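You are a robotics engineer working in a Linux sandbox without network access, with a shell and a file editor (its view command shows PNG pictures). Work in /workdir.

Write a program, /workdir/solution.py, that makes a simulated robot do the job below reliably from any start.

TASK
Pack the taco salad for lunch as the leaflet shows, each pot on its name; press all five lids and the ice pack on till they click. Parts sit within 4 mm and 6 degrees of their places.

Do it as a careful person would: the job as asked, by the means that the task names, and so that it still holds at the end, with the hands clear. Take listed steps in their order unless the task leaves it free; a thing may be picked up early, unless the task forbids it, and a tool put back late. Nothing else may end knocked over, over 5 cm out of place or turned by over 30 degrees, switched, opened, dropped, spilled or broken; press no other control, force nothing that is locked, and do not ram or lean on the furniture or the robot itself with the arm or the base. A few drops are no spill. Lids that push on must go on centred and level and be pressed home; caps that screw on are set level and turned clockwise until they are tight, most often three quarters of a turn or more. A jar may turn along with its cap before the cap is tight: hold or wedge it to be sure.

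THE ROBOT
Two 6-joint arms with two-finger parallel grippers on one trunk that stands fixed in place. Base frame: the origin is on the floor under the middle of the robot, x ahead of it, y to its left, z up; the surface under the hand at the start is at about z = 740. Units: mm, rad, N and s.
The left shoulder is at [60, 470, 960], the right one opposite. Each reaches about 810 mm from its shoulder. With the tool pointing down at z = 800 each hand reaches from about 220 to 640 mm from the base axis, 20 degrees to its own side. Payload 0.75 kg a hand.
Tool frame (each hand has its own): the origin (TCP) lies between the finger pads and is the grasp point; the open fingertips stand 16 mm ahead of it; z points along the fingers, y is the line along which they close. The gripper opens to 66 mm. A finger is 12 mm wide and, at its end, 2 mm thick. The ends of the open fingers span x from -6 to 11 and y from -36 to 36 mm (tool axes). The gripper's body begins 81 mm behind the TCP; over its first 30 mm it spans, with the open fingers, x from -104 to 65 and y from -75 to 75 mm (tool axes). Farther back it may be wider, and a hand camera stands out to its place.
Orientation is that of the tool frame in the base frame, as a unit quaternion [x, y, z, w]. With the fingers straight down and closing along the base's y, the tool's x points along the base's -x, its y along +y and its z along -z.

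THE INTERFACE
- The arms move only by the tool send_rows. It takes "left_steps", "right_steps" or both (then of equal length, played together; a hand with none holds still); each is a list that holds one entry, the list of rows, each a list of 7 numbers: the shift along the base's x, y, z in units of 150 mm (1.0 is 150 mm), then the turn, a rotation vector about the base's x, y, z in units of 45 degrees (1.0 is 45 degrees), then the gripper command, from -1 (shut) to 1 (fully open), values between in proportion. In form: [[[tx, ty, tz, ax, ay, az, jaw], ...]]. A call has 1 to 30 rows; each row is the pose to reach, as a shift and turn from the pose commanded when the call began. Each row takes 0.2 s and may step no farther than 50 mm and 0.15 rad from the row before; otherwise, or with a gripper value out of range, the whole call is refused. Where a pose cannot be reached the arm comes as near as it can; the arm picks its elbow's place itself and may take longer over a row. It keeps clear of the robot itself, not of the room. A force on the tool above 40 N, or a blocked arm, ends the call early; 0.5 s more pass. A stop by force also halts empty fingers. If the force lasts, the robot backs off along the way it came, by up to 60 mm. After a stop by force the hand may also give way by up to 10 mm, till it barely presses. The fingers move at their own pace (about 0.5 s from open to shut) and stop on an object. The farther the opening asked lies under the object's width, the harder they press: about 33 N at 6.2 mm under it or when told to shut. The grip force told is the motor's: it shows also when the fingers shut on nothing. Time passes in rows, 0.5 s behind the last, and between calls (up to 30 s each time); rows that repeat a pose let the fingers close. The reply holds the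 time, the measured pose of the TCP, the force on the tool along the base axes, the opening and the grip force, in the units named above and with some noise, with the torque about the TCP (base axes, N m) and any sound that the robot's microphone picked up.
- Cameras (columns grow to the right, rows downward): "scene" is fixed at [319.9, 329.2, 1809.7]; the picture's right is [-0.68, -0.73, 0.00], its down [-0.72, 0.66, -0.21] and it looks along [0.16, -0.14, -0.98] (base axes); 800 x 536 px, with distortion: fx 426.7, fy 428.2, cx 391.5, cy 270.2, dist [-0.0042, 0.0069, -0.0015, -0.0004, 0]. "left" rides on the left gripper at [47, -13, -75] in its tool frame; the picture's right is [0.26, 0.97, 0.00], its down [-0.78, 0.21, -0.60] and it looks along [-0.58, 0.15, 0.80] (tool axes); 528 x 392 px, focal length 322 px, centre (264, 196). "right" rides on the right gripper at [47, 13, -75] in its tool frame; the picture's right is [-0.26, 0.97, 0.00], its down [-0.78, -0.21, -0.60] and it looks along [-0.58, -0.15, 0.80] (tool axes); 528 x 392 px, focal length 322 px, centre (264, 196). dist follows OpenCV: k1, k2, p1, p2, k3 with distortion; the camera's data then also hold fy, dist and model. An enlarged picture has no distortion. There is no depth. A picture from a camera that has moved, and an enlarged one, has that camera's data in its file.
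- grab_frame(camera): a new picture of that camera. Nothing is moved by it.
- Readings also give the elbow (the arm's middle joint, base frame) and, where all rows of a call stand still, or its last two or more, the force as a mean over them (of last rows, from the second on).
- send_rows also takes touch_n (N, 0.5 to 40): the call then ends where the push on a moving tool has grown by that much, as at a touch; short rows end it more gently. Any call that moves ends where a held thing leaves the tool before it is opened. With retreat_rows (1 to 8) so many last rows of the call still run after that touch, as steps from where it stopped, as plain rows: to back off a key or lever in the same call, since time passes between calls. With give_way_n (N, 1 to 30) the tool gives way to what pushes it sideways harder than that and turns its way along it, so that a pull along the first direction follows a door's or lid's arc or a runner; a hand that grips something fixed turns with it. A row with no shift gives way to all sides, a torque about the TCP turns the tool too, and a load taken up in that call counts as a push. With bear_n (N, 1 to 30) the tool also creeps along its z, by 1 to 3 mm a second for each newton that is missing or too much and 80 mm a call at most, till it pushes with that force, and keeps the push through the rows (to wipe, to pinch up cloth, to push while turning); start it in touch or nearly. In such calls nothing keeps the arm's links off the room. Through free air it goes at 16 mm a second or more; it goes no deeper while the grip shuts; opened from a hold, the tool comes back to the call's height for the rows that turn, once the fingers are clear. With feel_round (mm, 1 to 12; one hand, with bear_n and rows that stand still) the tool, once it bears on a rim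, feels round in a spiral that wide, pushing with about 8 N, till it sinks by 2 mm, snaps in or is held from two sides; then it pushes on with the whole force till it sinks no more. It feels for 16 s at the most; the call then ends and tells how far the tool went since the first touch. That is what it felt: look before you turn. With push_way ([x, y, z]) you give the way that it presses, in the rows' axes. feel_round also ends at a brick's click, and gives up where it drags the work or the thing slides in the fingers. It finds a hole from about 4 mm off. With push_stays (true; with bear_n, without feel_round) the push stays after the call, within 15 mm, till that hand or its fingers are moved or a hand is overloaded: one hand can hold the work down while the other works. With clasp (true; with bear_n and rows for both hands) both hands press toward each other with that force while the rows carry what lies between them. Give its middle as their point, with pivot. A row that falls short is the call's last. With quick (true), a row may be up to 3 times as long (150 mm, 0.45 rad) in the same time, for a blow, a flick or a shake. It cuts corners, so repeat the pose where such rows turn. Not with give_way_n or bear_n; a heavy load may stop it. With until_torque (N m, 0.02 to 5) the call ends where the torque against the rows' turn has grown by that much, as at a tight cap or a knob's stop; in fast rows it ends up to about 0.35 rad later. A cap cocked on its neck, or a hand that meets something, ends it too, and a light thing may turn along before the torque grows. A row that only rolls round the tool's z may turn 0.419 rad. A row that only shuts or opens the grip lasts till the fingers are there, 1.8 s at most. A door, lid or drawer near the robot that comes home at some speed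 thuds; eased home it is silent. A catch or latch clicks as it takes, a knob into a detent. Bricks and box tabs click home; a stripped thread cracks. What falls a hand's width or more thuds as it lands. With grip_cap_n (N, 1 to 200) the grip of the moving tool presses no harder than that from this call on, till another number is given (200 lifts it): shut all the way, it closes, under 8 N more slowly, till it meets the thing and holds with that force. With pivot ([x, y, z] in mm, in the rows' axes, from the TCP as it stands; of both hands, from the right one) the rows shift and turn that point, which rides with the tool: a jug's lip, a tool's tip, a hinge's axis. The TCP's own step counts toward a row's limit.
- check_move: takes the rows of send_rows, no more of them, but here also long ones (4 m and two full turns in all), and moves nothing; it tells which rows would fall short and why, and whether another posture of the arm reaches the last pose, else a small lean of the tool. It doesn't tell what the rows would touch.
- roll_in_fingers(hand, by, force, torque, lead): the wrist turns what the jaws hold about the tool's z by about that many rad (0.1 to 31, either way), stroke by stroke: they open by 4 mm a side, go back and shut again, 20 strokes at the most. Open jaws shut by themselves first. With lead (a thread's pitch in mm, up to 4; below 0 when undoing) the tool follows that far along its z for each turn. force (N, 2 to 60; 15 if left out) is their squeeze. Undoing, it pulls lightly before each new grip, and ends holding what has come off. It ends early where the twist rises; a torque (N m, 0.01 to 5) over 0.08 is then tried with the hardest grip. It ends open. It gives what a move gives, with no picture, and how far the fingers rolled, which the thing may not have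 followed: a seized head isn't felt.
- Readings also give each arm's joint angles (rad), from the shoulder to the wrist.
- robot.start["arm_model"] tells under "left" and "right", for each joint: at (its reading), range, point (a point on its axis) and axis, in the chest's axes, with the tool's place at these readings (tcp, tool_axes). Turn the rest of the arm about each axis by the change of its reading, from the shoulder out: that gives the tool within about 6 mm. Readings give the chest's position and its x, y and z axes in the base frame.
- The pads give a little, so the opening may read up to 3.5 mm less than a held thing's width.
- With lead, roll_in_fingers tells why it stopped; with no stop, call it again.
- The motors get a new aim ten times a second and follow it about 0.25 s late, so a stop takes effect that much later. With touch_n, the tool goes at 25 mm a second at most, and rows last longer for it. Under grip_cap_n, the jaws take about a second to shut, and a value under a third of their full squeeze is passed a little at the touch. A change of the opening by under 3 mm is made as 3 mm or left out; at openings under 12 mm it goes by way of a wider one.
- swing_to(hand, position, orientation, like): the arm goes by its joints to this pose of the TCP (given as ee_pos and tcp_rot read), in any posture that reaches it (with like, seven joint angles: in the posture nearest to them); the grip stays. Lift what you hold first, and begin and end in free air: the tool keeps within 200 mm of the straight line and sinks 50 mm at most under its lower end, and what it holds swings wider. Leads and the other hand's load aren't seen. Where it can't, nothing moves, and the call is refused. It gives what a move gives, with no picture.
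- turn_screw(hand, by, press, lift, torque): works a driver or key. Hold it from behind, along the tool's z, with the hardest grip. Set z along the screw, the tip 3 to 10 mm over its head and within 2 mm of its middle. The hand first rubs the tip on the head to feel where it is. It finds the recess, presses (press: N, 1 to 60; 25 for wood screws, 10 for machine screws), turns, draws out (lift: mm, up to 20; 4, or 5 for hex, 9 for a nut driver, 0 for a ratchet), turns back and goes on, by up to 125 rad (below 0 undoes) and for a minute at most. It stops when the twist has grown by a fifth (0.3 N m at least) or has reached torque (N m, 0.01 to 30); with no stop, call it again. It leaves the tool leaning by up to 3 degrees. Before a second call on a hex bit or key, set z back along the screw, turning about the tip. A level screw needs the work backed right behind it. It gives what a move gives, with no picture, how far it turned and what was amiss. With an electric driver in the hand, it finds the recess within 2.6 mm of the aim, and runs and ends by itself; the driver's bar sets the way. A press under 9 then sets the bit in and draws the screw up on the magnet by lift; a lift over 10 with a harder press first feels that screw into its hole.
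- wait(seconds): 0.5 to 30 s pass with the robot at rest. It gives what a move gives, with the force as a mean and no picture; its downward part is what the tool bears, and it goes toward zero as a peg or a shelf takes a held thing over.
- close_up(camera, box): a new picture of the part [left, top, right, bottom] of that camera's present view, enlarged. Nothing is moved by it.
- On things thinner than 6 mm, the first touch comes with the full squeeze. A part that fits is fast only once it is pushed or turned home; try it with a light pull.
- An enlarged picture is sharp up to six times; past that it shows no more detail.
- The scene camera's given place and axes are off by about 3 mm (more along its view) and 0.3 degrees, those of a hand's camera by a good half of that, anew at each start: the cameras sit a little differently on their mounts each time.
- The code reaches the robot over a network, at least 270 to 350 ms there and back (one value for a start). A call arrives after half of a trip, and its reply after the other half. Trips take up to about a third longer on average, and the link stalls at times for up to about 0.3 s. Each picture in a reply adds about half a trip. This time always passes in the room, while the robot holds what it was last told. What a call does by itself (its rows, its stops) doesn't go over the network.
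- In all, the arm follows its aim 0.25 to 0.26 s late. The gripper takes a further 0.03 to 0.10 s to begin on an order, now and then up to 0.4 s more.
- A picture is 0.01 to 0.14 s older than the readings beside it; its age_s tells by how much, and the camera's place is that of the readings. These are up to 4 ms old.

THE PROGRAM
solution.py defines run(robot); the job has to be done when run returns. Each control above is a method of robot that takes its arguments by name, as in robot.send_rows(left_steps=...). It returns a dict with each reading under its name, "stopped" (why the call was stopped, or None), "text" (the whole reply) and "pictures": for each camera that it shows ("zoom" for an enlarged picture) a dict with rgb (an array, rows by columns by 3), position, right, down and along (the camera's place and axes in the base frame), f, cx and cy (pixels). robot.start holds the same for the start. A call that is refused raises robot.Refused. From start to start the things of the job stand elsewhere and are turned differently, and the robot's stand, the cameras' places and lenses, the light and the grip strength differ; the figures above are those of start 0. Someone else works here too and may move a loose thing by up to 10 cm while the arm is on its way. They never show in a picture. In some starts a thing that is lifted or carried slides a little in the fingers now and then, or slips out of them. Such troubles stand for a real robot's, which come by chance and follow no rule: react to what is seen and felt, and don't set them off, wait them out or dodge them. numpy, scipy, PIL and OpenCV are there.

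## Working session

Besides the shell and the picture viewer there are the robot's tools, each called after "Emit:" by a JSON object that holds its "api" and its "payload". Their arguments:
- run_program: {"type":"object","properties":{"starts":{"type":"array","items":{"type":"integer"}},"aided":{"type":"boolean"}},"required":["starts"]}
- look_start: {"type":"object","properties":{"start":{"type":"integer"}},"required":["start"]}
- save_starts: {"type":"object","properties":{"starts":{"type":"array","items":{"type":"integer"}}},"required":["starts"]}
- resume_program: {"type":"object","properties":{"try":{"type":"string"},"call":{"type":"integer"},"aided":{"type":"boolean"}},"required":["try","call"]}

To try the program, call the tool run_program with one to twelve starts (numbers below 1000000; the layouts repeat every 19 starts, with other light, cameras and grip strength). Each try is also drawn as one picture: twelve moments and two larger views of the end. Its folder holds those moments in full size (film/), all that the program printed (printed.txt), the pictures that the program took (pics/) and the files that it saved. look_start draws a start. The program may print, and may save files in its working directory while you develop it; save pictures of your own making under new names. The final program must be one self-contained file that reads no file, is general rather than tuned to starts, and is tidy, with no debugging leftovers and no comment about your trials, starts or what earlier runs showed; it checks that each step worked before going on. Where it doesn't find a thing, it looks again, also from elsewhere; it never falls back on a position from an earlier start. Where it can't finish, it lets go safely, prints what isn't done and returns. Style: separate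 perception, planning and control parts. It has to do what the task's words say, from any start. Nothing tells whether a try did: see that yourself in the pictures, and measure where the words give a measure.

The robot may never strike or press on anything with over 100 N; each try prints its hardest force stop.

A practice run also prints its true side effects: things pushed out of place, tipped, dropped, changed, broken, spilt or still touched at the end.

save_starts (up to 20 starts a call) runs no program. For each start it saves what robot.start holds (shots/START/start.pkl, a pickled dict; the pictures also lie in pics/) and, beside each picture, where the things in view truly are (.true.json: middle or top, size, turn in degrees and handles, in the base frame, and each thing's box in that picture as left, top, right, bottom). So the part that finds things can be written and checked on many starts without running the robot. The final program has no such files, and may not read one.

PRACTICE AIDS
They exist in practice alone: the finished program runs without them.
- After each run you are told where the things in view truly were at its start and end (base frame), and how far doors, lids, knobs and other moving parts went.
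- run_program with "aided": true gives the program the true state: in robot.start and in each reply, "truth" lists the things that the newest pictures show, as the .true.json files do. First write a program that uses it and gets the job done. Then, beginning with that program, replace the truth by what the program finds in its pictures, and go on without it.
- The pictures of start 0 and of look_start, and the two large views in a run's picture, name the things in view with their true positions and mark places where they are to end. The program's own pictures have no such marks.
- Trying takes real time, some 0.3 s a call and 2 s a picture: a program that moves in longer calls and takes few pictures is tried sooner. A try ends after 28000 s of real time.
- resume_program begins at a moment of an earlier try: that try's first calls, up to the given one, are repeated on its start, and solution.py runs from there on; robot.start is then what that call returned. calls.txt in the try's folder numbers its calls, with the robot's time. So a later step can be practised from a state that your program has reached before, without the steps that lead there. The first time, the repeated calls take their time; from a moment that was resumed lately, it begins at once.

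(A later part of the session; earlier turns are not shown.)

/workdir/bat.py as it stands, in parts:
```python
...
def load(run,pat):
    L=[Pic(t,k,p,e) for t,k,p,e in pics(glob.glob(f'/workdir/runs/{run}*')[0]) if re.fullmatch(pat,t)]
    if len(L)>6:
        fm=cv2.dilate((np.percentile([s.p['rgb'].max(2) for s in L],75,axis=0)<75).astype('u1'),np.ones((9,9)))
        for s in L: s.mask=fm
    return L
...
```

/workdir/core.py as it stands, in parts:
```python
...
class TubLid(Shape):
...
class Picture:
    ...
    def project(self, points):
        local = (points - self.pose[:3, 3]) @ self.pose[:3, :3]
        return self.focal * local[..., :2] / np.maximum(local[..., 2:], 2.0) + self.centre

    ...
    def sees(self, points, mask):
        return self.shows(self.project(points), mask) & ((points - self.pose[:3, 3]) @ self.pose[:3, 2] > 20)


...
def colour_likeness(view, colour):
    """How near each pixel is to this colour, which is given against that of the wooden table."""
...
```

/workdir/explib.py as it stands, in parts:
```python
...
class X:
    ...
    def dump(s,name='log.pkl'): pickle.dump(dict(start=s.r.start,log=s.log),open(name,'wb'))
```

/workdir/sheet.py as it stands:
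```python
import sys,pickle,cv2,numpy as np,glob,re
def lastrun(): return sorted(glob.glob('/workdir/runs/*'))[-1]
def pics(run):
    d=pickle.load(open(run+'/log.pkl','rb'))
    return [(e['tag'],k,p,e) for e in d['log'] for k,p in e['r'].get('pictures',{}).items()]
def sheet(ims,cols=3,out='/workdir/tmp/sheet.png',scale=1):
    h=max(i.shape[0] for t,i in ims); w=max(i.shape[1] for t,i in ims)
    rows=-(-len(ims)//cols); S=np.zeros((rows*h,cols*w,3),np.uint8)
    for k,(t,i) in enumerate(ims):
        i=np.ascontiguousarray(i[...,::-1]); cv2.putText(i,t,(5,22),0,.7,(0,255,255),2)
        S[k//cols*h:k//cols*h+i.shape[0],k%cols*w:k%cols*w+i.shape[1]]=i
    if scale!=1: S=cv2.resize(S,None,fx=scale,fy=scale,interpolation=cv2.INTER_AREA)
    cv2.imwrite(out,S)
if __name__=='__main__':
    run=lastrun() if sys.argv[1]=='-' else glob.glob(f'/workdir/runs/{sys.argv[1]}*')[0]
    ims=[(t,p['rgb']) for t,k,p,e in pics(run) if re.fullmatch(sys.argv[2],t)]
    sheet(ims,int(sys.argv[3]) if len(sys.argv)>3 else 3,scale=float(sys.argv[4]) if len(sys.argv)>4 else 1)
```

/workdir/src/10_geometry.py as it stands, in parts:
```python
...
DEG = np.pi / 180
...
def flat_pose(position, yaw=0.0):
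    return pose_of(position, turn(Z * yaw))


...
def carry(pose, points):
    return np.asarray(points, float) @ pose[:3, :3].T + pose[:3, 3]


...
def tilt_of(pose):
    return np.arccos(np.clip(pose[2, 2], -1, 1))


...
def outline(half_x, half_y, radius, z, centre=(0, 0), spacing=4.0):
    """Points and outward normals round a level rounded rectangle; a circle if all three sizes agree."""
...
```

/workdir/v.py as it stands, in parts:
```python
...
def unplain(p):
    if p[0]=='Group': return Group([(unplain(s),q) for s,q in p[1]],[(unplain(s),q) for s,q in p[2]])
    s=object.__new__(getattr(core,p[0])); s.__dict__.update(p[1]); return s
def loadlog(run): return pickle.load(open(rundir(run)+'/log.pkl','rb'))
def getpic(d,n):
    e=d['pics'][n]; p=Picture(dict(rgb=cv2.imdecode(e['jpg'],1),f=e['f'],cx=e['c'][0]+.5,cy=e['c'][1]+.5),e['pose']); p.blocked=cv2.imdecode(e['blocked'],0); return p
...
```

Emit:
{"api": "run_program", "payload": {"starts": [117,120,122,123,126,127,128,130,131,132,133,134]}}

```text
start 117: the program ran to its end; ended at 1765 s after 823 calls; force stops 0; side effects: none; picture: runs/030_start117/film.png
truly, at the start (base frame, mm): salad tub middle [568.0, 89.0, 785.0], turned -172.0 degrees; pot holder middle [650.0, 345.0, 759.0], turned -90.0 degrees; mince pot middle [376.0, 285.0, 767.0], turned 84.0 degrees; bean pot middle [394.0, 380.0, 768.0], turned -48.0 degrees; tomato pot middle [507.0, 401.0, 768.0], turned -92.0 degrees; cheese pot middle [526.0, 325.0, 768.0], turned -117.0 degrees; travel fork middle [412.0, -119.0, 752.0], turned -87.0 degrees; pot lid middle [474.0, -67.0, 753.0], turned -77.0 degrees; pot lid middle [499.0, -144.0, 753.0], turned -87.0 degrees; pot lid middle [503.0, -216.0, 753.0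], turned -87.0 degrees; pot lid middle [507.0, -288.0, 753.0], turned -87.0 degrees; tub lid middle [706.0, -169.0, 751.0], turned 7.0 degrees; ice pack middle [420.0, -265.0, 758.0], turned -87.0 degrees; prep board middle [456.0, -183.0, 743.0], turned -87.0 degrees; prep board middle [465.0, 353.0, 743.0], turned -92.0 degrees
truly, at the end (base frame, mm): salad tub middle [529.0, 137.0, 785.0], turned -173.0 degrees; tub lid middle [529.0, 137.0, 833.0], turned 7.0 degrees; ice pack middle [529.0, 137.0, 846.0], turned 7.0 degrees; prep board middle [465.0, 353.0, 743.0], turned -92.0 degrees
The lunch is packed.
END calls 823 sim 1764.7 real 1859 cpu 75 troubles 0

start 120: the program ran to its end; ended at 1338 s after 615 calls; force stops 0; side effects: none; picture: runs/030_start120/film.png
truly, at the start (base frame, mm): salad tub middle [532.0, 50.0, 785.0], turned 101.0 degrees; pot holder middle [588.0, 296.0, 759.0], turned -88.0 degrees; mince pot middle [319.0, 271.0, 766.0], turned -4.0 degrees; bean pot middle [345.0, 358.0, 768.0], turned -30.0 degrees; tomato pot middle [376.0, 198.0, 768.0], turned -117.0 degrees; cheese pot middle [453.0, 226.0, 768.0], turned 56.0 degrees; travel fork middle [346.0, -124.0, 752.0], turned -71.0 degrees; pot lid middle [452.0, -121.0, 753.0], turned -88.0 degrees; pot lid middle [454.0, -193.0, 753.0], turned -88.0 degrees; pot lid middle [465.0, -261.0, 753.0], turned -92.0 degrees; pot lid middle [459.0, -337.0, 753.0], turned -88.0 degrees; tub lid middle [608.0, -207.0, 751.0], turned -90.0 degrees; ice pack middle [336.0, -316.0, 758.0], turned -65.0 degrees; prep board middle [410.0, -230.0, 743.0], turned -88.0 degrees; prep board middle [410.0, 300.0, 743.0], turned -90.0 degrees
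truly, at the end (base frame, mm): salad tub middle [393.0, 47.0, 785.0], turned 79.0 degrees; pot holder middle [394.0, 46.0, 793.0], turned -101.0 degrees; mince pot middle [445.0, 91.0, 798.0], turned 16.0 degrees; bean pot middle [424.0, -17.0, 798.0], turned -86.0 degrees; tomato pot middle [364.0, 107.0, 798.0], turned -26.0 degrees; travel fork middle [394.0, 46.0, 809.0], turned -102.0 degrees; pot lid middle [445.0, 91.0, 816.0], turned -53.0 degrees; tub lid middle [393.0, 47.0, 833.0], turned -101.0 degrees; ice pack middle [393.0, 47.0, 845.0], turned -101.0 degrees; prep board middle [410.0, 300.0, 743.0], turned -90.0 degrees; prep board middle [408.0, -228.0, 743.0], turned -88.0 degrees
The lunch is packed.
END calls 615 sim 1337.6 real 1518 cpu 56 troubles 0

start 122: the program ran to its end; ended at 1348 s after 628 calls; force stops 0; side effects: none; picture: runs/030_start122/film.png
truly, at the start (base frame, mm): salad tub middle [574.0, 69.0, 785.0], turned 173.0 degrees; pot holder middle [606.0, 300.0, 759.0], turned -90.0 degrees; mince pot middle [370.0, 250.0, 768.0], turned -90.0 degrees; bean pot middle [381.0, 313.0, 768.0], turned -80.0 degrees; tomato pot middle [458.0, 312.0, 768.0], turned -141.0 degrees; cheese pot middle [478.0, 200.0, 768.0], turned -2.0 degrees; travel fork middle [368.0, -116.0, 752.0], turned 94.0 degrees; pot lid middle [446.0, -110.0, 753.0], turned -88.0 degrees; pot lid middle [449.0, -182.0, 753.0], turned -88.0 degrees; pot lid middle [452.0, -254.0, 753.0], turned -88.0 degrees; pot lid middle [455.0, -326.0, 753.0], turned -88.0 degrees; tub lid middle [618.0, -164.0, 751.0], turned -92.0 degrees; ice pack middle [369.0, -301.0, 758.0], turned -88.0 degrees; prep board middle [410.0, 300.0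, 743.0], turned -90.0 degrees; prep board middle [405.0, -220.0, 743.0], turned -88.0 degrees
truly, at the end (base frame, mm): salad tub middle [402.0, 53.0, 785.0], turned -175.0 degrees; pot holder middle [401.0, 52.0, 793.0], turned 5.0 degrees; mince pot middle [341.0, 89.0, 798.0], turned -154.0 degrees; bean pot middle [452.0, 98.0, 798.0], turned 15.0 degrees; tomato pot middle [350.0, 6.0, 798.0], turned 123.0 degrees; cheese pot middle [460.0, 14.0, 798.0], turned 4.0 degrees; travel fork middle [399.0, 52.0, 809.0], turned 4.0 degrees; pot lid middle [452.0, 98.0, 816.0], turned -89.0 degrees; tub lid middle [402.0, 53.0, 833.0], turned -175.0 degrees; ice pack middle [402.0, 52.0, 846.0], turned -175.0 degrees; prep board middle [410.0, 300.0, 743.0], turned -90.0 degrees; prep board middle [405.0, -220.0, 743.0], turned -88.0 degrees
The lunch is packed.
END calls 628 sim 1347.5 real 1472 cpu 55 troubles 0

start 123: the program ran to its end; ended at 1406 s after 668 calls; force stops 0; side effects: none; picture: runs/030_start123/film.png
truly, at the start (base frame, mm): salad tub middle [538.0, 193.0, 785.0], turned 172.0 degrees; pot holder middle [570.0, 410.0, 759.0], turned -99.0 degrees; mince pot middle [302.0, 424.0, 768.0], turned -129.0 degrees; bean pot middle [320.0, 500.0, 768.0], turned -90.0 degrees; tomato pot middle [408.0, 498.0, 768.0], turned 86.0 degrees; cheese pot middle [390.0, 367.0, 768.0], turned 85.0 degrees; travel fork middle [281.0, 8.0, 752.0], turned 65.0 degrees; pot lid middle [401.0, 42.0, 753.0], turned -90.0 degrees; pot lid middle [401.0, -30.0, 753.0], turned -90.0 degrees; pot lid middle [401.0, -102.0, 753.0], turned -90.0 degrees; pot lid middle [401.0, -174.0, 753.0], turned -90.0 degrees; tub lid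 middle [560.0, -153.0, 751.0], turned -80.0 degrees; ice pack middle [316.0, -146.0, 758.0], turned -90.0 degrees; prep board middle [360.0, 450.0, 743.0], turned -90.0 degrees; prep board middle [356.0, -66.0, 743.0], turned -90.0 degrees; lunch leaflet middle [775.0, 200.0, 873.0], turned -90.0 degrees
truly, at the end (base frame, mm): salad tub middle [326.0, 186.0, 785.0], turned -175.0 degrees; tomato pot middle [378.0, 233.0, 798.0], turned 144.0 degrees; tub lid middle [326.0, 186.0, 833.0], turned 6.0 degrees; ice pack middle [326.0, 186.0, 845.0], turned 6.0 degrees; prep board middle [360.0, 450.0, 743.0], turned -90.0 degrees
Trouble: the mince pot is not seen where it should be
The lunch is packed.
END calls 668 sim 1406.0 real 1571 cpu 68 troubles 1

start 126: the program ran to its end; ended at 1559 s after 705 calls; force stops 0; side effects: none; picture: runs/030_start126/film.png
truly, at the start (base frame, mm): salad tub middle [577.0, 45.0, 785.0], turned -14.0 degrees; pot holder middle [614.0, 266.0, 759.0], turned -85.0 degrees; mince pot middle [341.0, 268.0, 768.0], turned 47.0 degrees; bean pot middle [370.0, 350.0, 768.0], turned -90.0 degrees; tomato pot middle [484.0, 352.0, 768.0], turned 3.0 degrees; cheese pot middle [454.0, 213.0, 768.0], turned 160.0 degrees; travel fork middle [342.0, -92.0, 752.0], turned 80.0 degrees; pot lid middle [458.0, -122.0, 753.0], turned -90.0 degrees; pot lid middle [458.0, -194.0, 753.0], turned -90.0 degrees; pot lid middle [458.0, -266.0, 753.0], turned -90.0 degrees; pot lid middle [481.0, -344.0, 753.0], turned -48.0 degrees; tub lid middle [632.0, -301.0, 751.0], turned 82.0 degrees; ice pack middle [372.0, -348.0, 758.0], turned -73.0 degrees; prep board middle [413.0, -230.0, 743.0], turned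 -90.0 degrees; prep board middle [410.0, 300.0, 743.0], turned -90.0 degrees
truly, at the end (base frame, mm): salad tub middle [466.0, 26.0, 785.0], turned 9.0 degrees; pot holder middle [467.0, 25.0, 793.0], turned 9.0 degrees; mince pot middle [407.0, 58.0, 798.0], turned -31.0 degrees; travel fork middle [469.0, 25.0, 809.0], turned 8.0 degrees; pot lid middle [528.0, -7.0, 816.0], turned -138.0 degrees; tub lid middle [466.0, 26.0, 833.0], turned 9.0 degrees; ice pack middle [466.0, 26.0, 845.0], turned -171.0 degrees; prep board middle [410.0, 300.0, 743.0], turned -90.0 degrees; prep board middle [412.0, -230.0, 743.0], turned -90.0 degrees
The lunch is packed.
END calls 705 sim 1558.5 real 1693 cpu 68 troubles 0

start 127: the program ran to its end; ended at 1307 s after 615 calls; force stops 0; side effects: none; picture: runs/030_start127/film.png
truly, at the start (base frame, mm): salad tub middle [589.0, 46.0, 785.0], turned -174.0 degrees; pot holder middle [593.0, 300.0, 759.0], turned -89.0 degrees; mince pot middle [360.0, 208.0, 768.0], turned 149.0 degrees; bean pot middle [341.0, 330.0, 768.0], turned 93.0 degrees; tomato pot middle [455.0, 333.0, 768.0], turned -92.0 degrees; cheese pot middle [472.0, 258.0, 768.0], turned -72.0 degrees; travel fork middle [360.0, -148.0, 752.0], turned 124.0 degrees; pot lid middle [458.0, -122.0, 753.0], turned -90.0 degrees; pot lid middle [458.0, -194.0, 753.0], turned -90.0 degrees; pot lid middle [458.0, -266.0, 753.0], turned -90.0 degrees; pot lid middle [458.0, -338.0, 753.0], turned -90.0 degrees; tub lid middle [616.0, -249.0, 751.0], turned -86.0 degrees; ice pack middle [347.0, -299.0, 758.0], turned 56.0 degrees; prep board middle [413.0, -230.0, 743.0], turned -90.0 degrees; prep board middle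 [413.0, 285.0, 743.0], turned -92.0 degrees
truly, at the end (base frame, mm): salad tub middle [408.0, 30.0, 785.0], turned -174.0 degrees; pot holder middle [408.0, 30.0, 793.0], turned 6.0 degrees; mince pot middle [349.0, 65.0, 798.0], turned 81.0 degrees; bean pot middle [458.0, 77.0, 798.0], turned 69.0 degrees; cheese pot middle [467.0, -7.0, 798.0], turned -98.0 degrees; pot lid middle [458.0, 77.0, 816.0], turned -95.0 degrees; tub lid middle [408.0, 30.0, 833.0], turned -174.0 degrees; ice pack middle [408.0, 30.0, 845.0], turned 6.0 degrees; prep board middle [413.0, 285.0, 743.0], turned -92.0 degrees; prep board middle [413.0, -230.0, 743.0], turned -90.0 degrees
The lunch is packed.
END calls 615 sim 1306.6 real 1460 cpu 55 troubles 0

start 128: the program ran to its end; ended at 1280 s after 611 calls; force stops 0; side effects: none; picture: runs/030_start128/film.png
truly, at the start (base frame, mm): salad tub middle [529.0, 55.0, 785.0], turned 24.0 degrees; pot holder middle [600.0, 295.0, 759.0], turned -90.0 degrees; mince pot middle [344.0, 228.0, 768.0], turned -44.0 degrees; bean pot middle [350.0, 331.0, 768.0], turned -130.0 degrees; tomato pot middle [453.0, 355.0, 768.0], turned -87.0 degrees; cheese pot middle [429.0, 270.0, 768.0], turned 15.0 degrees; travel fork middle [373.0, -164.0, 752.0], turned -90.0 degrees; pot lid middle [458.0, -122.0, 753.0], turned -90.0 degrees; pot lid middle [458.0, -194.0, 753.0], turned -90.0 degrees; pot lid middle [458.0, -266.0, 753.0], turned -90.0 degrees; pot lid middle [458.0, -338.0, 753.0], turned -90.0 degrees; tub lid middle [643.0, -307.0, 751.0], turned -58.0 degrees; ice pack middle [326.0, -309.0, 758.0], turned -105.0 degrees; prep board middle [413.0, -230.0, 743.0], turned -90.0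 degrees; prep board middle [415.0, 303.0, 743.0], turned -87.0 degrees
truly, at the end (base frame, mm): salad tub middle [390.0, 16.0, 785.0], turned 0.0 degrees; pot holder middle [391.0, 17.0, 793.0], turned 0.0 degrees; bean pot middle [446.0, 59.0, 798.0], turned -39.0 degrees; tomato pot middle [337.0, -25.0, 798.0], turned 167.0 degrees; cheese pot middle [447.0, -25.0, 798.0], turned 13.0 degrees; travel fork middle [392.0, 17.0, 809.0], turned 0.0 degrees; pot lid middle [446.0, 59.0, 816.0], turned -61.0 degrees; pot lid middle [337.0, 60.0, 816.0], turned 1.0 degrees; pot lid middle [447.0, -25.0, 816.0], turned -57.0 degrees; tub lid middle [390.0, 16.0, 833.0], turned 0.0 degrees; ice pack middle [390.0, 16.0, 846.0], turned -180.0 degrees; prep board middle [415.0, 303.0, 743.0], turned -87.0 degrees; prep board middle [413.0, -230.0, 743.0], turned -90.0 degrees
Trouble: the pot lid is not seen where it should be
The lunch is packed.
END calls 611 sim 1279.6 real 1423 cpu 61 troubles 1

start 130: the program ran to its end; ended at 1256 s after 607 calls; force stops 0; side effects: none; picture: runs/030_start130/film.png
truly, at the start (base frame, mm): salad tub middle [470.0, 52.0, 785.0], turned -89.0 degrees; pot holder middle [554.0, 283.0, 759.0], turned -88.0 degrees; mince pot middle [273.0, 201.0, 766.0], turned 22.0 degrees; bean pot middle [281.0, 337.0, 768.0], turned -16.0 degrees; tomato pot middle [354.0, 331.0, 768.0], turned -69.0 degrees; cheese pot middle [421.0, 216.0, 768.0], turned -130.0 degrees; travel fork middle [312.0, -163.0, 752.0], turned -87.0 degrees; pot lid middle [395.0, -116.0, 753.0], turned -87.0 degrees; pot lid middle [399.0, -188.0, 753.0], turned -87.0 degrees; pot lid middle [403.0, -260.0, 753.0], turned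 -87.0 degrees; pot lid middle [416.0, -335.0, 753.0], turned -66.0 degrees; tub lid middle [562.0, -204.0, 751.0], turned -93.0 degrees; ice pack middle [321.0, -309.0, 758.0], turned -87.0 degrees; prep board middle [356.0, -227.0, 743.0], turned -87.0 degrees; prep board middle [360.0, 300.0, 743.0], turned -90.0 degrees
truly, at the end (base frame, mm): salad tub middle [338.0, 39.0, 785.0], turned -88.0 degrees; pot holder middle [338.0, 37.0, 793.0], turned -88.0 degrees; mince pot middle [378.0, 93.0, 798.0], turned -157.0 degrees; bean pot middle [382.0, -15.0, 798.0], turned -58.0 degrees; tomato pot middle [295.0, 90.0, 798.0], turned -7.0 degrees; cheese pot middle [298.0, -20.0, 798.0], turned 126.0 degrees; travel fork middle [338.0, 39.0, 809.0], turned -88.0 degrees; pot lid middle [378.0, 93.0, 816.0], turned -97.0 degrees; pot lid middle [295.0, 90.0, 816.0], turned -98.0 degrees; pot lid middle [382.0, -15.0, 816.0], turned -146.0 degrees; pot lid middle [298.0, -20.0, 816.0], turned 55.0 degrees; tub lid middle [338.0, 39.0, 833.0], turned -88.0 degrees; ice pack middle [337.0, 39.0, 845.0], turned -88.0 degrees; prep board middle [360.0, 300.0, 743.0], turned -90.0 degrees; prep board middle [356.0, -226.0, 743.0], turned -86.0 degrees
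The lunch is packed.
END calls 607 sim 1256.0 real 1413 cpu 57 troubles 0

start 131: the program ran to its end; ended at 1195 s after 760 calls; force stops 0; side effects: none; picture: runs/030_start131/film.png
truly, at the start (base frame, mm): salad tub middle [571.0, 59.0, 785.0], turned 156.0 degrees; pot holder middle [623.0, 298.0, 759.0], turned -96.0 degrees; mince pot middle [349.0, 216.0, 768.0], turned 13.0 degrees; bean pot middle [329.0, 329.0, 768.0], turned -49.0 degrees; tomato pot middle [432.0, 353.0, 768.0], turned -92.0 degrees; cheese pot middle [429.0, 253.0, 768.0], turned -92.0 degrees; travel fork middle [348.0, -151.0, 752.0], turned -114.0 degrees; pot lid middle [458.0, -122.0, 753.0], turned -90.0 degrees; pot lid middle [458.0, -194.0, 753.0], turned -90.0 degrees; pot lid middle [458.0, -266.0, 753.0], turned -90.0 degrees; pot lid middle [458.0, -338.0, 753.0], turned -90.0 degrees; tub lid middle [635.0, -283.0, 751.0], turned -172.0 degrees; ice pack middle [339.0, -294.0, 758.0], turned 70.0 degrees; prep board middle [413.0, -230.0, 743.0], turned -90.0 degrees; prep board middle [390.0, 304.0, 743.0], turned -92.0 degrees
truly, at the end (base frame, mm): salad tub middle [571.0, 59.0, 785.0], turned 156.0 degrees; pot holder middle [623.0, 298.0, 759.0], turned -96.0 degrees; mince pot middle [349.0, 216.0, 768.0], turned 13.0 degrees; bean pot middle [329.0, 329.0, 768.0], turned -49.0 degrees; tomato pot middle [432.0, 353.0, 768.0], turned -92.0 degrees; cheese pot middle [429.0, 253.0, 768.0], turned -92.0 degrees; travel fork middle [348.0, -151.0, 752.0], turned -114.0 degrees; pot lid middle [458.0, -122.0, 753.0], turned -90.0 degrees; pot lid middle [458.0, -194.0, 753.0], turned -90.0 degrees; pot lid middle [458.0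, -266.0, 753.0], turned -90.0 degrees; tub lid middle [635.0, -283.0, 751.0], turned -172.0 degrees; ice pack middle [339.0, -294.0, 758.0], turned 70.0 degrees; prep board middle [390.0, 304.0, 743.0], turned -92.0 degrees; prep board middle [413.0, -230.0, 743.0], turned -90.0 degrees
Trouble: not found: tub lid
Trouble: not found: tub lid
Trouble: not found: tub lid
Trouble: not found: tub lid
...
Trouble: not found: tub lid
Trouble: not found: tub lid
Not packed: tub lid, holder, pot lid, pot lid, pot lid, pot lid, ice pack, fork, mince pot, beans pot, tomato pot, cheese pot
END calls 760 sim 1194.5 real 1351 cpu 288 troubles 7

start 132: the program ran to its end; ended at 1752 s after 829 calls; force stops 0; side effects: none; picture: runs/030_start132/film.png
truly, at the start (base frame, mm): salad tub middle [604.0, 149.0, 785.0], turned -89.0 degrees; pot holder middle [678.0, 405.0, 759.0], turned -90.0 degrees; mince pot middle [409.0, 344.0, 768.0], turned -152.0 degrees; bean pot middle [451.0, 416.0, 768.0], turned -172.0 degrees; tomato pot middle [530.0, 440.0, 768.0], turned -102.0 degrees; cheese pot middle [543.0, 338.0, 768.0], turned 81.0 degrees; travel fork middle [438.0, 28.0, 751.0], turned 93.0 degrees; pot lid middle [509.0, -23.0, 753.0], turned -89.0 degrees; pot lid middle [510.0, -95.0, 753.0], turned -89.0 degrees; pot lid middle [511.0, -167.0, 753.0], turned -89.0 degrees; pot lid middle [512.0, -239.0, 753.0], turned -89.0 degrees; tub lid middle [658.0, -107.0, 751.0], turned -89.0 degrees; ice pack middle [404.0, -155.0, 758.0], turned -32.0 degrees; prep board middle [481.0, 400.0, 743.0], turned -102.0 degrees; prep board middle [465.0, -132.0, 743.0], turned -89.0 degrees
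truly, at the end (base frame, mm): salad tub middle [536.0, 164.0, 785.0], turned -76.0 degrees; pot holder middle [536.0, 164.0, 793.0], turned -76.0 degrees; travel fork middle [537.0, 163.0, 809.0], turned -77.0 degrees; pot lid middle [565.0, 227.0, 816.0], turned 14.0 degrees; tub lid middle [536.0, 164.0, 833.0], turned -76.0 degrees; ice pack middle [536.0, 164.0, 845.0], turned 104.0 degrees; prep board middle [481.0, 400.0, 743.0], turned -102.0 degrees
Trouble: the left arm stopped: stopped in row 7 (left hand): the held thing left the tool; the commanded pose is now the measured 
The beans pot has slipped out of the fingers.
The lunch is packed.
END calls 829 sim 1751.9 real 1864 cpu 77 troubles 1

start 133: the program ran to its end; ended at 1624 s after 773 calls; force stops 0; side effects: none; picture: runs/030_start133/film.png
truly, at the start (base frame, mm): salad tub middle [625.0, 158.0, 785.0], turned -9.0 degrees; pot holder middle [652.0, 387.0, 759.0], turned -95.0 degrees; mince pot middle [426.0, 345.0, 768.0], turned -172.0 degrees; bean pot middle [396.0, 440.0, 768.0], turned -86.0 degrees; tomato pot middle [476.0, 446.0, 768.0], turned -86.0 degrees; cheese pot middle [496.0, 349.0, 768.0], turned 138.0 degrees; travel fork middle [435.0, 29.0, 751.0], turned 97.0 degrees; pot lid middle [508.0, -22.0, 753.0], turned -90.0 degrees; pot lid middle [380.0, -92.0, 753.0], turned 144.0 degrees; pot lid middle [508.0, -166.0, 753.0], turned -90.0 degrees; pot lid middle [508.0, -238.0, 753.0], turned -90.0 degrees; tub lid middle [663.0, -68.0, 751.0], turned -83.0 degrees; ice pack middle [395.0, -249.0, 758.0], turned -25.0 degrees; prep board middle [463.0, -130.0, 743.0], turned -90.0 degrees; prep board middle [440.0, 393.0, 743.0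], turned -86.0 degrees
truly, at the end (base frame, mm): salad tub middle [547.0, 189.0, 785.0], turned 3.0 degrees; pot holder middle [547.0, 189.0, 793.0], turned 3.0 degrees; travel fork middle [547.0, 189.0, 809.0], turned 3.0 degrees; tub lid middle [547.0, 189.0, 833.0], turned 3.0 degrees; ice pack middle [547.0, 189.0, 845.0], turned -177.0 degrees; prep board middle [440.0, 393.0, 743.0], turned -86.0 degrees
Trouble: the beans pot is not seen where it should be
The lunch is packed.
END calls 773 sim 1624.2 real 1786 cpu 71 troubles 1

start 134: the program ran to its end; ended at 1694 s after 796 calls; force stops 0; side effects: none; picture: runs/030_start134/film.png
truly, at the start (base frame, mm): salad tub middle [641.0, 150.0, 785.0], turned 13.0 degrees; pot holder middle [664.0, 370.0, 759.0], turned -98.0 degrees; mince pot middle [420.0, 350.0, 768.0], turned -90.0 degrees; bean pot middle [402.0, 428.0, 768.0], turned 76.0 degrees; tomato pot middle [498.0, 420.0, 768.0], turned -111.0 degrees; cheese pot middle [499.0, 313.0, 768.0], turned -177.0 degrees; travel fork middle [444.0, -59.0, 752.0], turned 90.0 degrees; pot lid middle [505.0, -21.0, 753.0], turned -89.0 degrees; pot lid middle [506.0, -93.0, 753.0], turned -89.0 degrees; pot lid middle [507.0, -165.0, 753.0], turned -89.0 degrees; pot lid middle [508.0, -237.0, 753.0], turned -89.0 degrees; tub lid middle [675.0, -105.0, 751.0], turned -87.0 degrees; ice pack middle [405.0, -193.0, 758.0], turned 146.0 degrees; prep board middle [461.0, -130.0, 743.0], turned -89.0 degrees; prep board middle [460.0, 400.0, 743.0], turned -90.0 degrees
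truly, at the end (base frame, mm): salad tub middle [535.0, 188.0, 785.0], turned 1.0 degrees; tub lid middle [535.0, 188.0, 833.0], turned 1.0 degrees; ice pack middle [535.0, 188.0, 845.0], turned 1.0 degrees; prep board middle [460.0, 400.0, 743.0], turned -90.0 degrees
The lunch is packed.
END calls 796 sim 1693.7 real 1825 cpu 69 troubles 0
```

```bash
cd /workdir
grep -E "find tub lid|STEP|Trouble" runs/030_start131/trace.txt | head -40 | cut -c1-160; sed -n 1,20p runs/030_start131/trace.txt | cut -c1-160; ls runs/030_start131 | head -30; cat off.py | head -50
```

```text
STEP #0 t 0 start
STEP #4 t 5 take_stock
   #9 find tub lid False 
   #15 find tub lid False 
   #20 find tub lid False 
   #28 find tub lid False 69/226 69/226 58/289 58/289
   #33 find tub lid False 
   #42 find tub lid False 23/135 23/135 49/112 49/112
   #47 find tub lid False 36/131 36/131 21/315 21/315
   #57 find tub lid False 99/305 99/305
   #62 find tub lid False 
   #71 find tub lid False 
   #76 find tub lid False 
   #82 find tub lid False 40/203 40/203 42/96 42/96
   #87 find tub lid False 
   #95 find tub lid False 
   #100 find tub lid False 34/131 34/131
   #109 find tub lid False 
Trouble: not found: tub lid
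STEP #109 t 167 take_stock
   #117 find tub lid False 
   #123 find tub lid False 
   #128 find tub lid False 
   #136 find tub lid False 79/292 79/292
   #141 find tub lid False 
   #149 find tub lid False 22/85 22/85 39/115 39/115
   #154 find tub lid False 33/132 33/132
   #163 find tub lid False 28/250 28/250
   #168 find tub lid False 
   #177 find tub lid False 
   #182 find tub lid False 31/131 31/131
   #190 find tub lid False 45/289 45/289
   #195 find tub lid False 
   #203 find tub lid False 
   #208 find tub lid False 31/202 31/202
   #217 find tub lid False 
Trouble: not found: tub lid
STEP #217 t 338 take_stock
   #225 find tub lid False 
   #231 find tub lid False 
STEP #0 t 0 start
STEP #4 t 5 take_stock
   #9 find tub lid False 
   #9 find holder True 212/295 [625.3 296.6 740.0 y-95 t0.0]
   #9 find tub False 37/220 37/220 48/276 48/276 33/302 33/302
   #9 find pot lid True 70/77 [462.6 -198.6 745.0 y-0 t0.2]
   #9 find pot lid True 70/79 [462.2 -126.2 745.0 y-0 t0.2]
   #9 find pot lid False 13/50 7/78 18/77 23/77
   #9 find pot lid False 13/50 7/78 18/77 23/77
   #9 find ice pack False 35/84 35/84 18/84 18/84 19/84 19/84
   #9 find fork False 58/95 84/95
   #9 find mince pot True 91/102 [351.5 211.2 745.1 y0 t0.4]
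   #9 find beans pot True 97/102 [331.1 325.6 745.1 y-0 t0.6]
   #9 find tomato pot False 24/69 59/102
   #9 find cheese pot True 78/102 [431.7 249.5 744.9 y-0 t0.1]
   #9 find grey board False 36/110 36/110 0/61 0/61
   #9 find wooden board True 57/70 [393.3 298.1 740.0 y89 t0.0]
   #15 find tub lid False 
   #15 find tub False 23/99 23/99 23/183 23/183 39/244 39/244 22/161 22/161
   #15 find pot lid False 29/68 26/71 22/48 19/71
calls.txt
ck0.pkl
ck109.pkl
ck217.pkl
ck327.pkl
ck4.pkl
ck432.pkl
ck539.pkl
ck645.pkl
film
film.png
log.pkl
pics
printed.txt
solution.py
trace.txt
"offline use of core.py on logged pictures"
import pickle,glob,re,json,time,sys
from core import *
from sheet import sheet
np.set_printoptions(suppress=True,linewidth=200,precision=2,sign=' ')
class Fake:
    def __init__(s,start): s.start=start
def rundir(run): return (glob.glob(f'/workdir/runs/{run}') or glob.glob(f'/workdir/runs/{run[:3]}_start{run[4:]}') or glob.glob(f'/workdir/runs/{run}*'))[0]
def loadrun(run):
    d=pickle.load(open(rundir(run)+'/log.pkl','rb')); rb=Fake(d['start'])
    return d,{h:Arm(rb,h) for h in('left','right')}
def shots(d,pat):
    return [(e['tag'],k,p,e['state']) for e in d['log'] for k,p in e['r'].get('pictures',{}).items() if re.fullmatch(pat,e['tag'])]
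def handpic(arm,shot,state):
    arm.take(state); pic=Picture(shot,arm.pose@arm.mount)
    pic.blocked=pic.mask_of([carry(arm.pose,h) for h in finger_hulls(arm.opening)],1.0); return pic
def truths(layout): return json.load(open(f'/workdir/shots/{layout}/pics/000_scene.true.json'))['things']
def tpose(t): return flat_pose([*t['centre'][:2],t['foot_top_z'][0]],t['yaw']*DEG)
def truth(layout,name): return [tpose(t) for t in truths(layout) if t['name']==name]
def draw(pic,items,k=1.5,mask=True):
    im=cv2.resize(pic.rgb,None,fx=k,fy=k,interpolation=cv2.INTER_CUBIC)
    if mask:
        cs,_=cv2.findContours(cv2.resize(pic.blocked,None,fx=k,fy=k,interpolation=cv2.INTER_NEAREST),cv2.RETR_LIST,cv2.CHAIN_APPROX_NONE); cv2.drawContours(im,cs,-1,(0,255,0),1)
    for shape,pose in items:
        for e in shape.edges(carry(inverse(pose),pic.pose[:3,3])):
            for u in pic.project(carry(pose,e.points)):
                u=((u+.5)*k-.5).round().astype(int)
                if 0<=u[0]<im.shape[1]-1 and 0<=u[1]<im.shape[0]-1: im[u[1]:u[1]+2,u[0]:u[0]+2]=(255,0,255)
    return im
def fmt(step): return np.r_[step[:3],step[3:]/DEG]
from scipy.optimize import least_squares
def tune(shape,names,views,rounds=3,common=None):
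    """views: [pic,pose,spread,hulls]; names: attr or attr[i]. common: spread of a step shared by all views"""
    def get(n): return eval('s.'+n,dict(s=shape))
    def put(n,v):
        if '[' in n: a,i=n[:-1].split('['); t=list(getattr(shape,a)); t[int(i)]=v; setattr(shape,a,tuple(t))
        else: setattr(shape,n,v)
    for rd in range(rounds):
        H=np.eye(len(names))*.3; g=np.zeros(len(names)); rs=[]
        for pic,T,S,hulls in views:
            f=fit_pose(pic,shape,T,S,hulls)
            if f.support<.5 or f.sought<25: continue
            mask=pic.mask_of(hulls,1.5); offs=np.arange(-3,3.1,.25); resp,sl=edge_responses(pic,shape,f.pose,mask,offs)
            k=resp.argmax(1); r=offs[k]; w=(resp.max(1)>.7)/(1+(r/1.)**2)**2; rs.append(abs(r[w>0]))
            eye=carry(inverse(f.pose),pic.pose[:3,3]); pts=lambda:np.vstack([e.points for e in shape.edges(eye)])
            P0=pts(); W=carry(f.pose,P0); seen=pic.shows(pic.project(W),mask)&((W-pic.pose[:3,3])@pic.pose[:3,2]>20); J=[]
            for n in names:
                v=get(n); put(n,v+1e-5); P1=pts(); put(n,v)
                J.append((((P1-P0)/1e-5@f.pose[:3,:3].T)[seen]*sl[:,:3]).sum(1) if P1.shape==P0.shape else 0*r)
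            J=np.array(J).T; K=np.linalg.inv(S); A=sl.T@(sl*w[:,None])+K; B=J.T@(sl*w[:,None]); gp=sl.T@(w*r)+K@step_between(f.pose,T)
```

View /workdir/runs/030_start131/film.png

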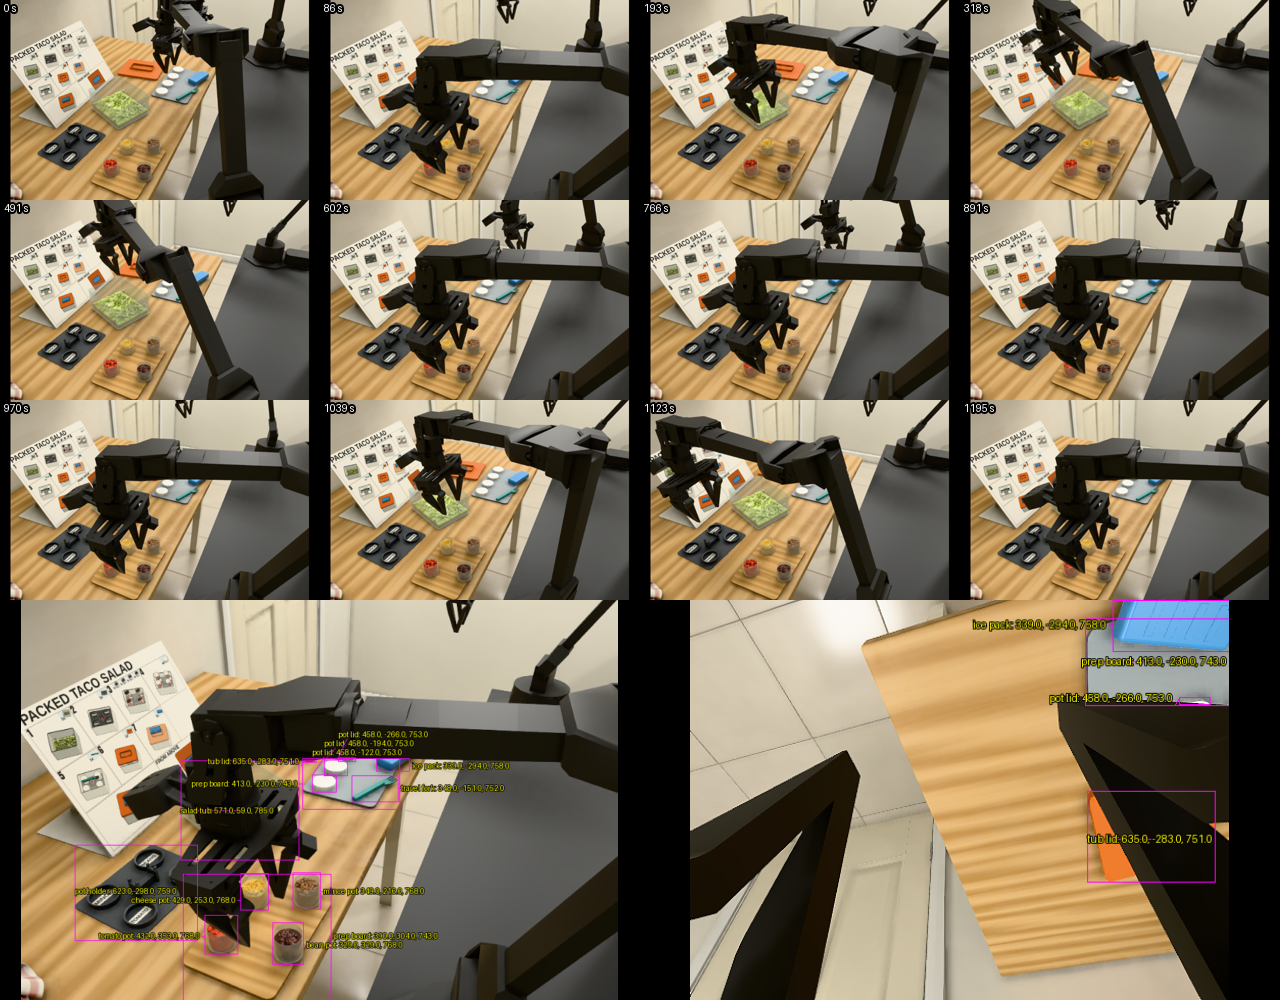

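```bash
cd /workdir && cat > tmp/t47.py <<'E'
from v import *
d=loadlog('030_start131'); ims=[]
for n in (9,20,28,33,57,109):
    p=getpic(d,n); L=colour_likeness(p,TubLid.colour)
    red,green,blue=cv2.split(np.log(cv2.GaussianBlur(p.rgb,(0,0),2)+np.float32(12))); C=np.dstack([(red+green+blue)/3,red-green,green-blue])
    wood=(p.blocked==0)&np.all((C>[4.1,.05,.15])&(C<[5.5,.45,.75]),-1); table=np.median(C[wood][::20],0)
    P=carry(flat_pose([635,-283,751],-172*DEG),outline(85,65,5,0)[0]); ok=p.sees(P,p.blocked); u=p.project(P[ok]).astype(int)
    print(n,'table',table,wood.mean().round(2),'lid',ok.mean().round(2),ok.any() and (np.median(C[u[:,1],u[:,0]],0)-table,np.median(p.rgb[u[:,1],u[:,0]],0),np.median(L[u[:,1],u[:,0]])))
    ims.append((str(n),cv2.resize(p.rgb,None,fx=.37,fy=.37,interpolation=cv2.INTER_AREA)))
sheet(ims,3)
E
./r tmp/t47.py
```

```text
9 table [ 5.08  0.24  0.41] 0.29 lid 1.0 (array([-1.66, -0.12, -0.01], dtype=float32), array([ 25.,  21.,  10.]), np.float32(0.013212865))
20 table [ 5.1   0.23  0.39] 0.42 lid 1.0 (array([-1.69, -0.05, -0.1 ], dtype=float32), array([ 28.5,  20. ,  10. ]), np.float32(0.014994882))
28 table [ 5.16  0.25  0.43] 0.17 lid 1.0 (array([-0.17,  0.32,  0.1 ], dtype=float32), array([ 242. ,  131.5,   73. ]), np.float32(0.12068409))
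33 table [ 5.05  0.24  0.42] 0.29 lid 1.0 (array([-1.63, -0.1 , -0.04], dtype=float32), array([ 25.,  21.,  10.]), np.float32(0.013845117))
57 table [ 5.08  0.25  0.41] 0.17 lid 0.91 (array([-0.56,  0.4 ,  0.45], dtype=float32), array([ 179.5,   83. ,   17. ]), np.float32(0.27192703))
109 table [ 5.18  0.25  0.43] 0.15 lid 0.94 (array([-0.18,  0.27,  0.03], dtype=float32), array([ 233.,  135.,   82.]), np.float32(0.09582172))
```

View /workdir/tmp/sheet.png

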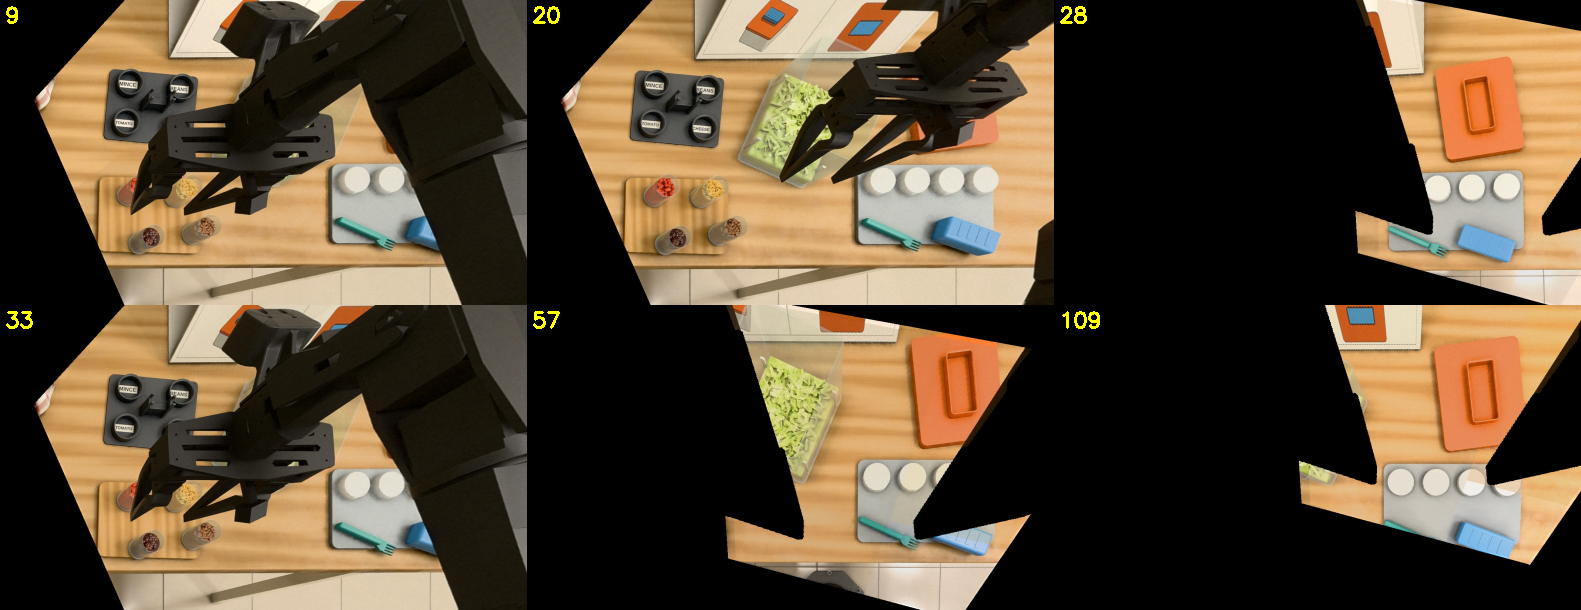

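```bash
cd /workdir && cat > tmp/t48.py <<'E'
"colours of the parts against the table, in all logged pictures where they were fitted well"
from v import *
import glob
out=[]
for run in sorted(glob.glob('runs/02[0169]_*')+glob.glob('runs/030_*')):
    try: d=loadlog(run.split('/')[1])
    except Exception as e: continue
    best={}
    for f in d['fits']:
        st=d['pics'][f[0]]['state']
        if f[8]<60 or f[7]<.8*f[8] or f[6][2,3]>755 or tilt_of(f[6])>.1 or (st and st['load']): continue
        best[f[0],f[1]]=f
    last=None
    for (n,name),f in sorted(best.items()):
        shape=unplain(pickle.loads(f[2])); shape=shape.members[0][0] if isinstance(shape,Group) else shape
        if last!=n:
            p=getpic(d,n); last=n
            red,green,blue=cv2.split(np.log(cv2.GaussianBlur(p.rgb,(0,0),2)+np.float32(12))); C=np.dstack([(red+green+blue)/3,red-green,green-blue])
            wood=(p.blocked==0)&np.all((C>[4.1,.05,.15])&(C<[5.5,.45,.75]),-1)
        if wood.mean()<.05 or shape.colour is None: continue
        table=np.median(C[wood][::20],0); p.pose=f[9]
        half,corner,h=shape.face; k=min(10,min(half)/2)
        P=carry(f[6],outline(half[0]-k,half[1]-k,max(corner-k,0),h)[0]); ok=p.sees(P,p.blocked); u=p.project(P[ok]).astype(int)
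        if ok.mean()>.5: out.append((run[5:],n,name,d['pics'][n]['state'] is None,table,np.median(C[u[:,1],u[:,0]],0)-table,shape.colour))
pickle.dump(out,open('tmp/t48.pkl','wb')); print(len(out))
E
timeout 570 ./r tmp/t48.py
cat > tmp/t49.py <<'E'
import pickle,numpy as np
np.set_printoptions(suppress=True,precision=2,linewidth=200)
D=pickle.load(open('tmp/t48.pkl','rb')); TOL=np.array([.25,.15,.17])
def like(c,m): return 1/(1+np.sum(((c-m)/(TOL+.15*np.abs(m)))**2,-1)/4)**2
for name in sorted({x[2] for x in D}):
    for scan in (True,False):
        S=[x for x in D if x[2]==name and x[3]==scan]
        if not S: continue
        C=np.array([x[5] for x in S]); m=np.array(S[-1][6]); L=like(C,m); low=L<=np.percentile(L,4)
        print(f'{name:12s} {"scan" if scan else "hand"} {len(S):4d} model',m,'median',np.median(C,0),'like 1/5/25/50%',np.percentile(L,[1,5,25,50]),'worst',np.median(C[low],0))
E
python3 tmp/t49.py
```

```text
Traceback (most recent call last):
  File "/workdir/tmp/t48.py", line 20, in <module>
    if wood.mean()<.05 or shape.colour is None: continue
                          ^^^^^^^^^^^^
AttributeError: 'Fingers' object has no attribute 'colour'
Traceback (most recent call last):
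  File "/workdir/tmp/t49.py", line 3, in <module>
    D=pickle.load(open('tmp/t48.pkl','rb')); TOL=np.array([.25,.15,.17])
                  ~~~~^^^^^^^^^^^^^^^^^^^^
FileNotFoundError: [Errno 2] No such file or directory: 'tmp/t48.pkl'
```

```bash
cd /workdir && sed -i "s/shape.colour is None/getattr(shape,'colour',None) is None/" tmp/t48.py && timeout 570 ./r tmp/t48.py && python3 tmp/t49.py
```

```text
3105
beans pot    scan   57 model [-0.87  0.32 -0.2 ] median [-0.86  0.26 -0.25] like 1/5/25/50% [0.55 0.58 0.76 0.85] worst [-0.6   0.14 -0.24]
beans pot    hand  124 model [-0.87  0.32 -0.2 ] median [-1.05  0.3  -0.22] like 1/5/25/50% [0.33 0.39 0.56 0.74] worst [-1.5   0.36 -0.04]
cheese pot   scan   88 model [-0.06  0.04  0.69] median [-0.03  0.02  0.6 ] like 1/5/25/50% [0.71 0.77 0.87 0.93] worst [0.01 0.02 0.48]
cheese pot   hand  117 model [-0.06  0.04  0.69] median [-0.25  0.02  0.66] like 1/5/25/50% [0.2  0.22 0.38 0.6 ] worst [-0.61  0.03  0.88]
fork         scan  112 model [-0.28 -1.29 -0.38] median [-0.28 -1.17 -0.4 ] like 1/5/25/50% [0.33 0.34 0.83 0.9 ] worst [-0.27 -0.71 -0.32]
fork         hand   93 model [-0.28 -1.29 -0.38] median [-0.18 -0.98 -0.37] like 1/5/25/50% [0.25 0.31 0.48 0.62] worst [-0.06 -0.69 -0.28]
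grey board   scan  118 model [ 0.12 -0.26 -0.43] median [ 0.11 -0.28 -0.45] like 1/5/25/50% [0.9  0.93 0.96 0.98] worst [ 0.15 -0.29 -0.52]
holder       scan   72 model [-0.62 -0.25 -0.44] median [-0.68 -0.27 -0.46] like 1/5/25/50% [0.77 0.79 0.91 0.96] worst [-0.8  -0.31 -0.53]
holder       hand  292 model [-0.62 -0.25 -0.44] median [-0.72 -0.27 -0.46] like 1/5/25/50% [0.59 0.78 0.88 0.93] worst [-0.92 -0.26 -0.43]
ice pack     scan  119 model [ 0.17 -0.71 -0.69] median [ 0.14 -0.69 -0.73] like 1/5/25/50% [0.41 0.55 0.69 0.85] worst [-0.01 -1.01 -0.82]
ice pack     hand  143 model [ 0.17 -0.71 -0.69] median [-0.01 -0.8  -0.7 ] like 1/5/25/50% [0.14 0.18 0.51 0.67] worst [-0.3  -1.17 -0.77]
mince pot    scan   53 model [-0.59  0.2   0.29] median [-0.56  0.18  0.22] like 1/5/25/50% [0.42 0.42 0.85 0.93] worst [-0.37  0.12  0.02]
mince pot    hand  100 model [-0.59  0.2   0.29] median [-0.66  0.17  0.19] like 1/5/25/50% [0.43 0.48 0.62 0.75] worst [-0.42  0.13  0.01]
pot lid      scan  133 model [ 0.6  -0.2  -0.38] median [ 0.6  -0.22 -0.4 ] like 1/5/25/50% [0.77 0.79 0.94 0.96] worst [ 0.37 -0.21 -0.33]
pot lid      hand  550 model [ 0.6  -0.2  -0.38] median [ 0.52 -0.22 -0.41] like 1/5/25/50% [0.53 0.65 0.86 0.93] worst [ 0.24 -0.21 -0.37]
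tomato pot   scan   85 model [-0.62  0.81  0.2 ] median [-0.64  0.81  0.17] like 1/5/25/50% [0.5  0.55 0.85 0.92] worst [-0.57  0.81  0.2 ]
tomato pot   hand  117 model [-0.62  0.81  0.2 ] median [-0.85  0.84  0.19] like 1/5/25/50% [0.32 0.38 0.51 0.71] worst [-1.14  0.86  0.36]
tub          scan   51 model [ 0.13 -0.29  0.22] median [ 0.15 -0.29  0.1 ] like 1/5/25/50% [0.66 0.71 0.78 0.84] worst [ 0.14 -0.29  0.03]
tub          hand  260 model [ 0.13 -0.29  0.22] median [ 0.09 -0.26  0.07] like 1/5/25/50% [0.03 0.03 0.07 0.76] worst [-0.74 -0.25 -0.43]
tub lid      scan  113 model [-0.43  0.45  0.85] median [-0.29  0.41  0.73] like 1/5/25/50% [0.38 0.4  0.68 0.81] worst [-0.16  0.38  0.48]
tub lid      hand  308 model [-0.43  0.45  0.85] median [-0.28  0.4   0.71] like 1/5/25/50% [0.3  0.38 0.56 0.78] worst [-0.21  0.39  0.4 ]
```

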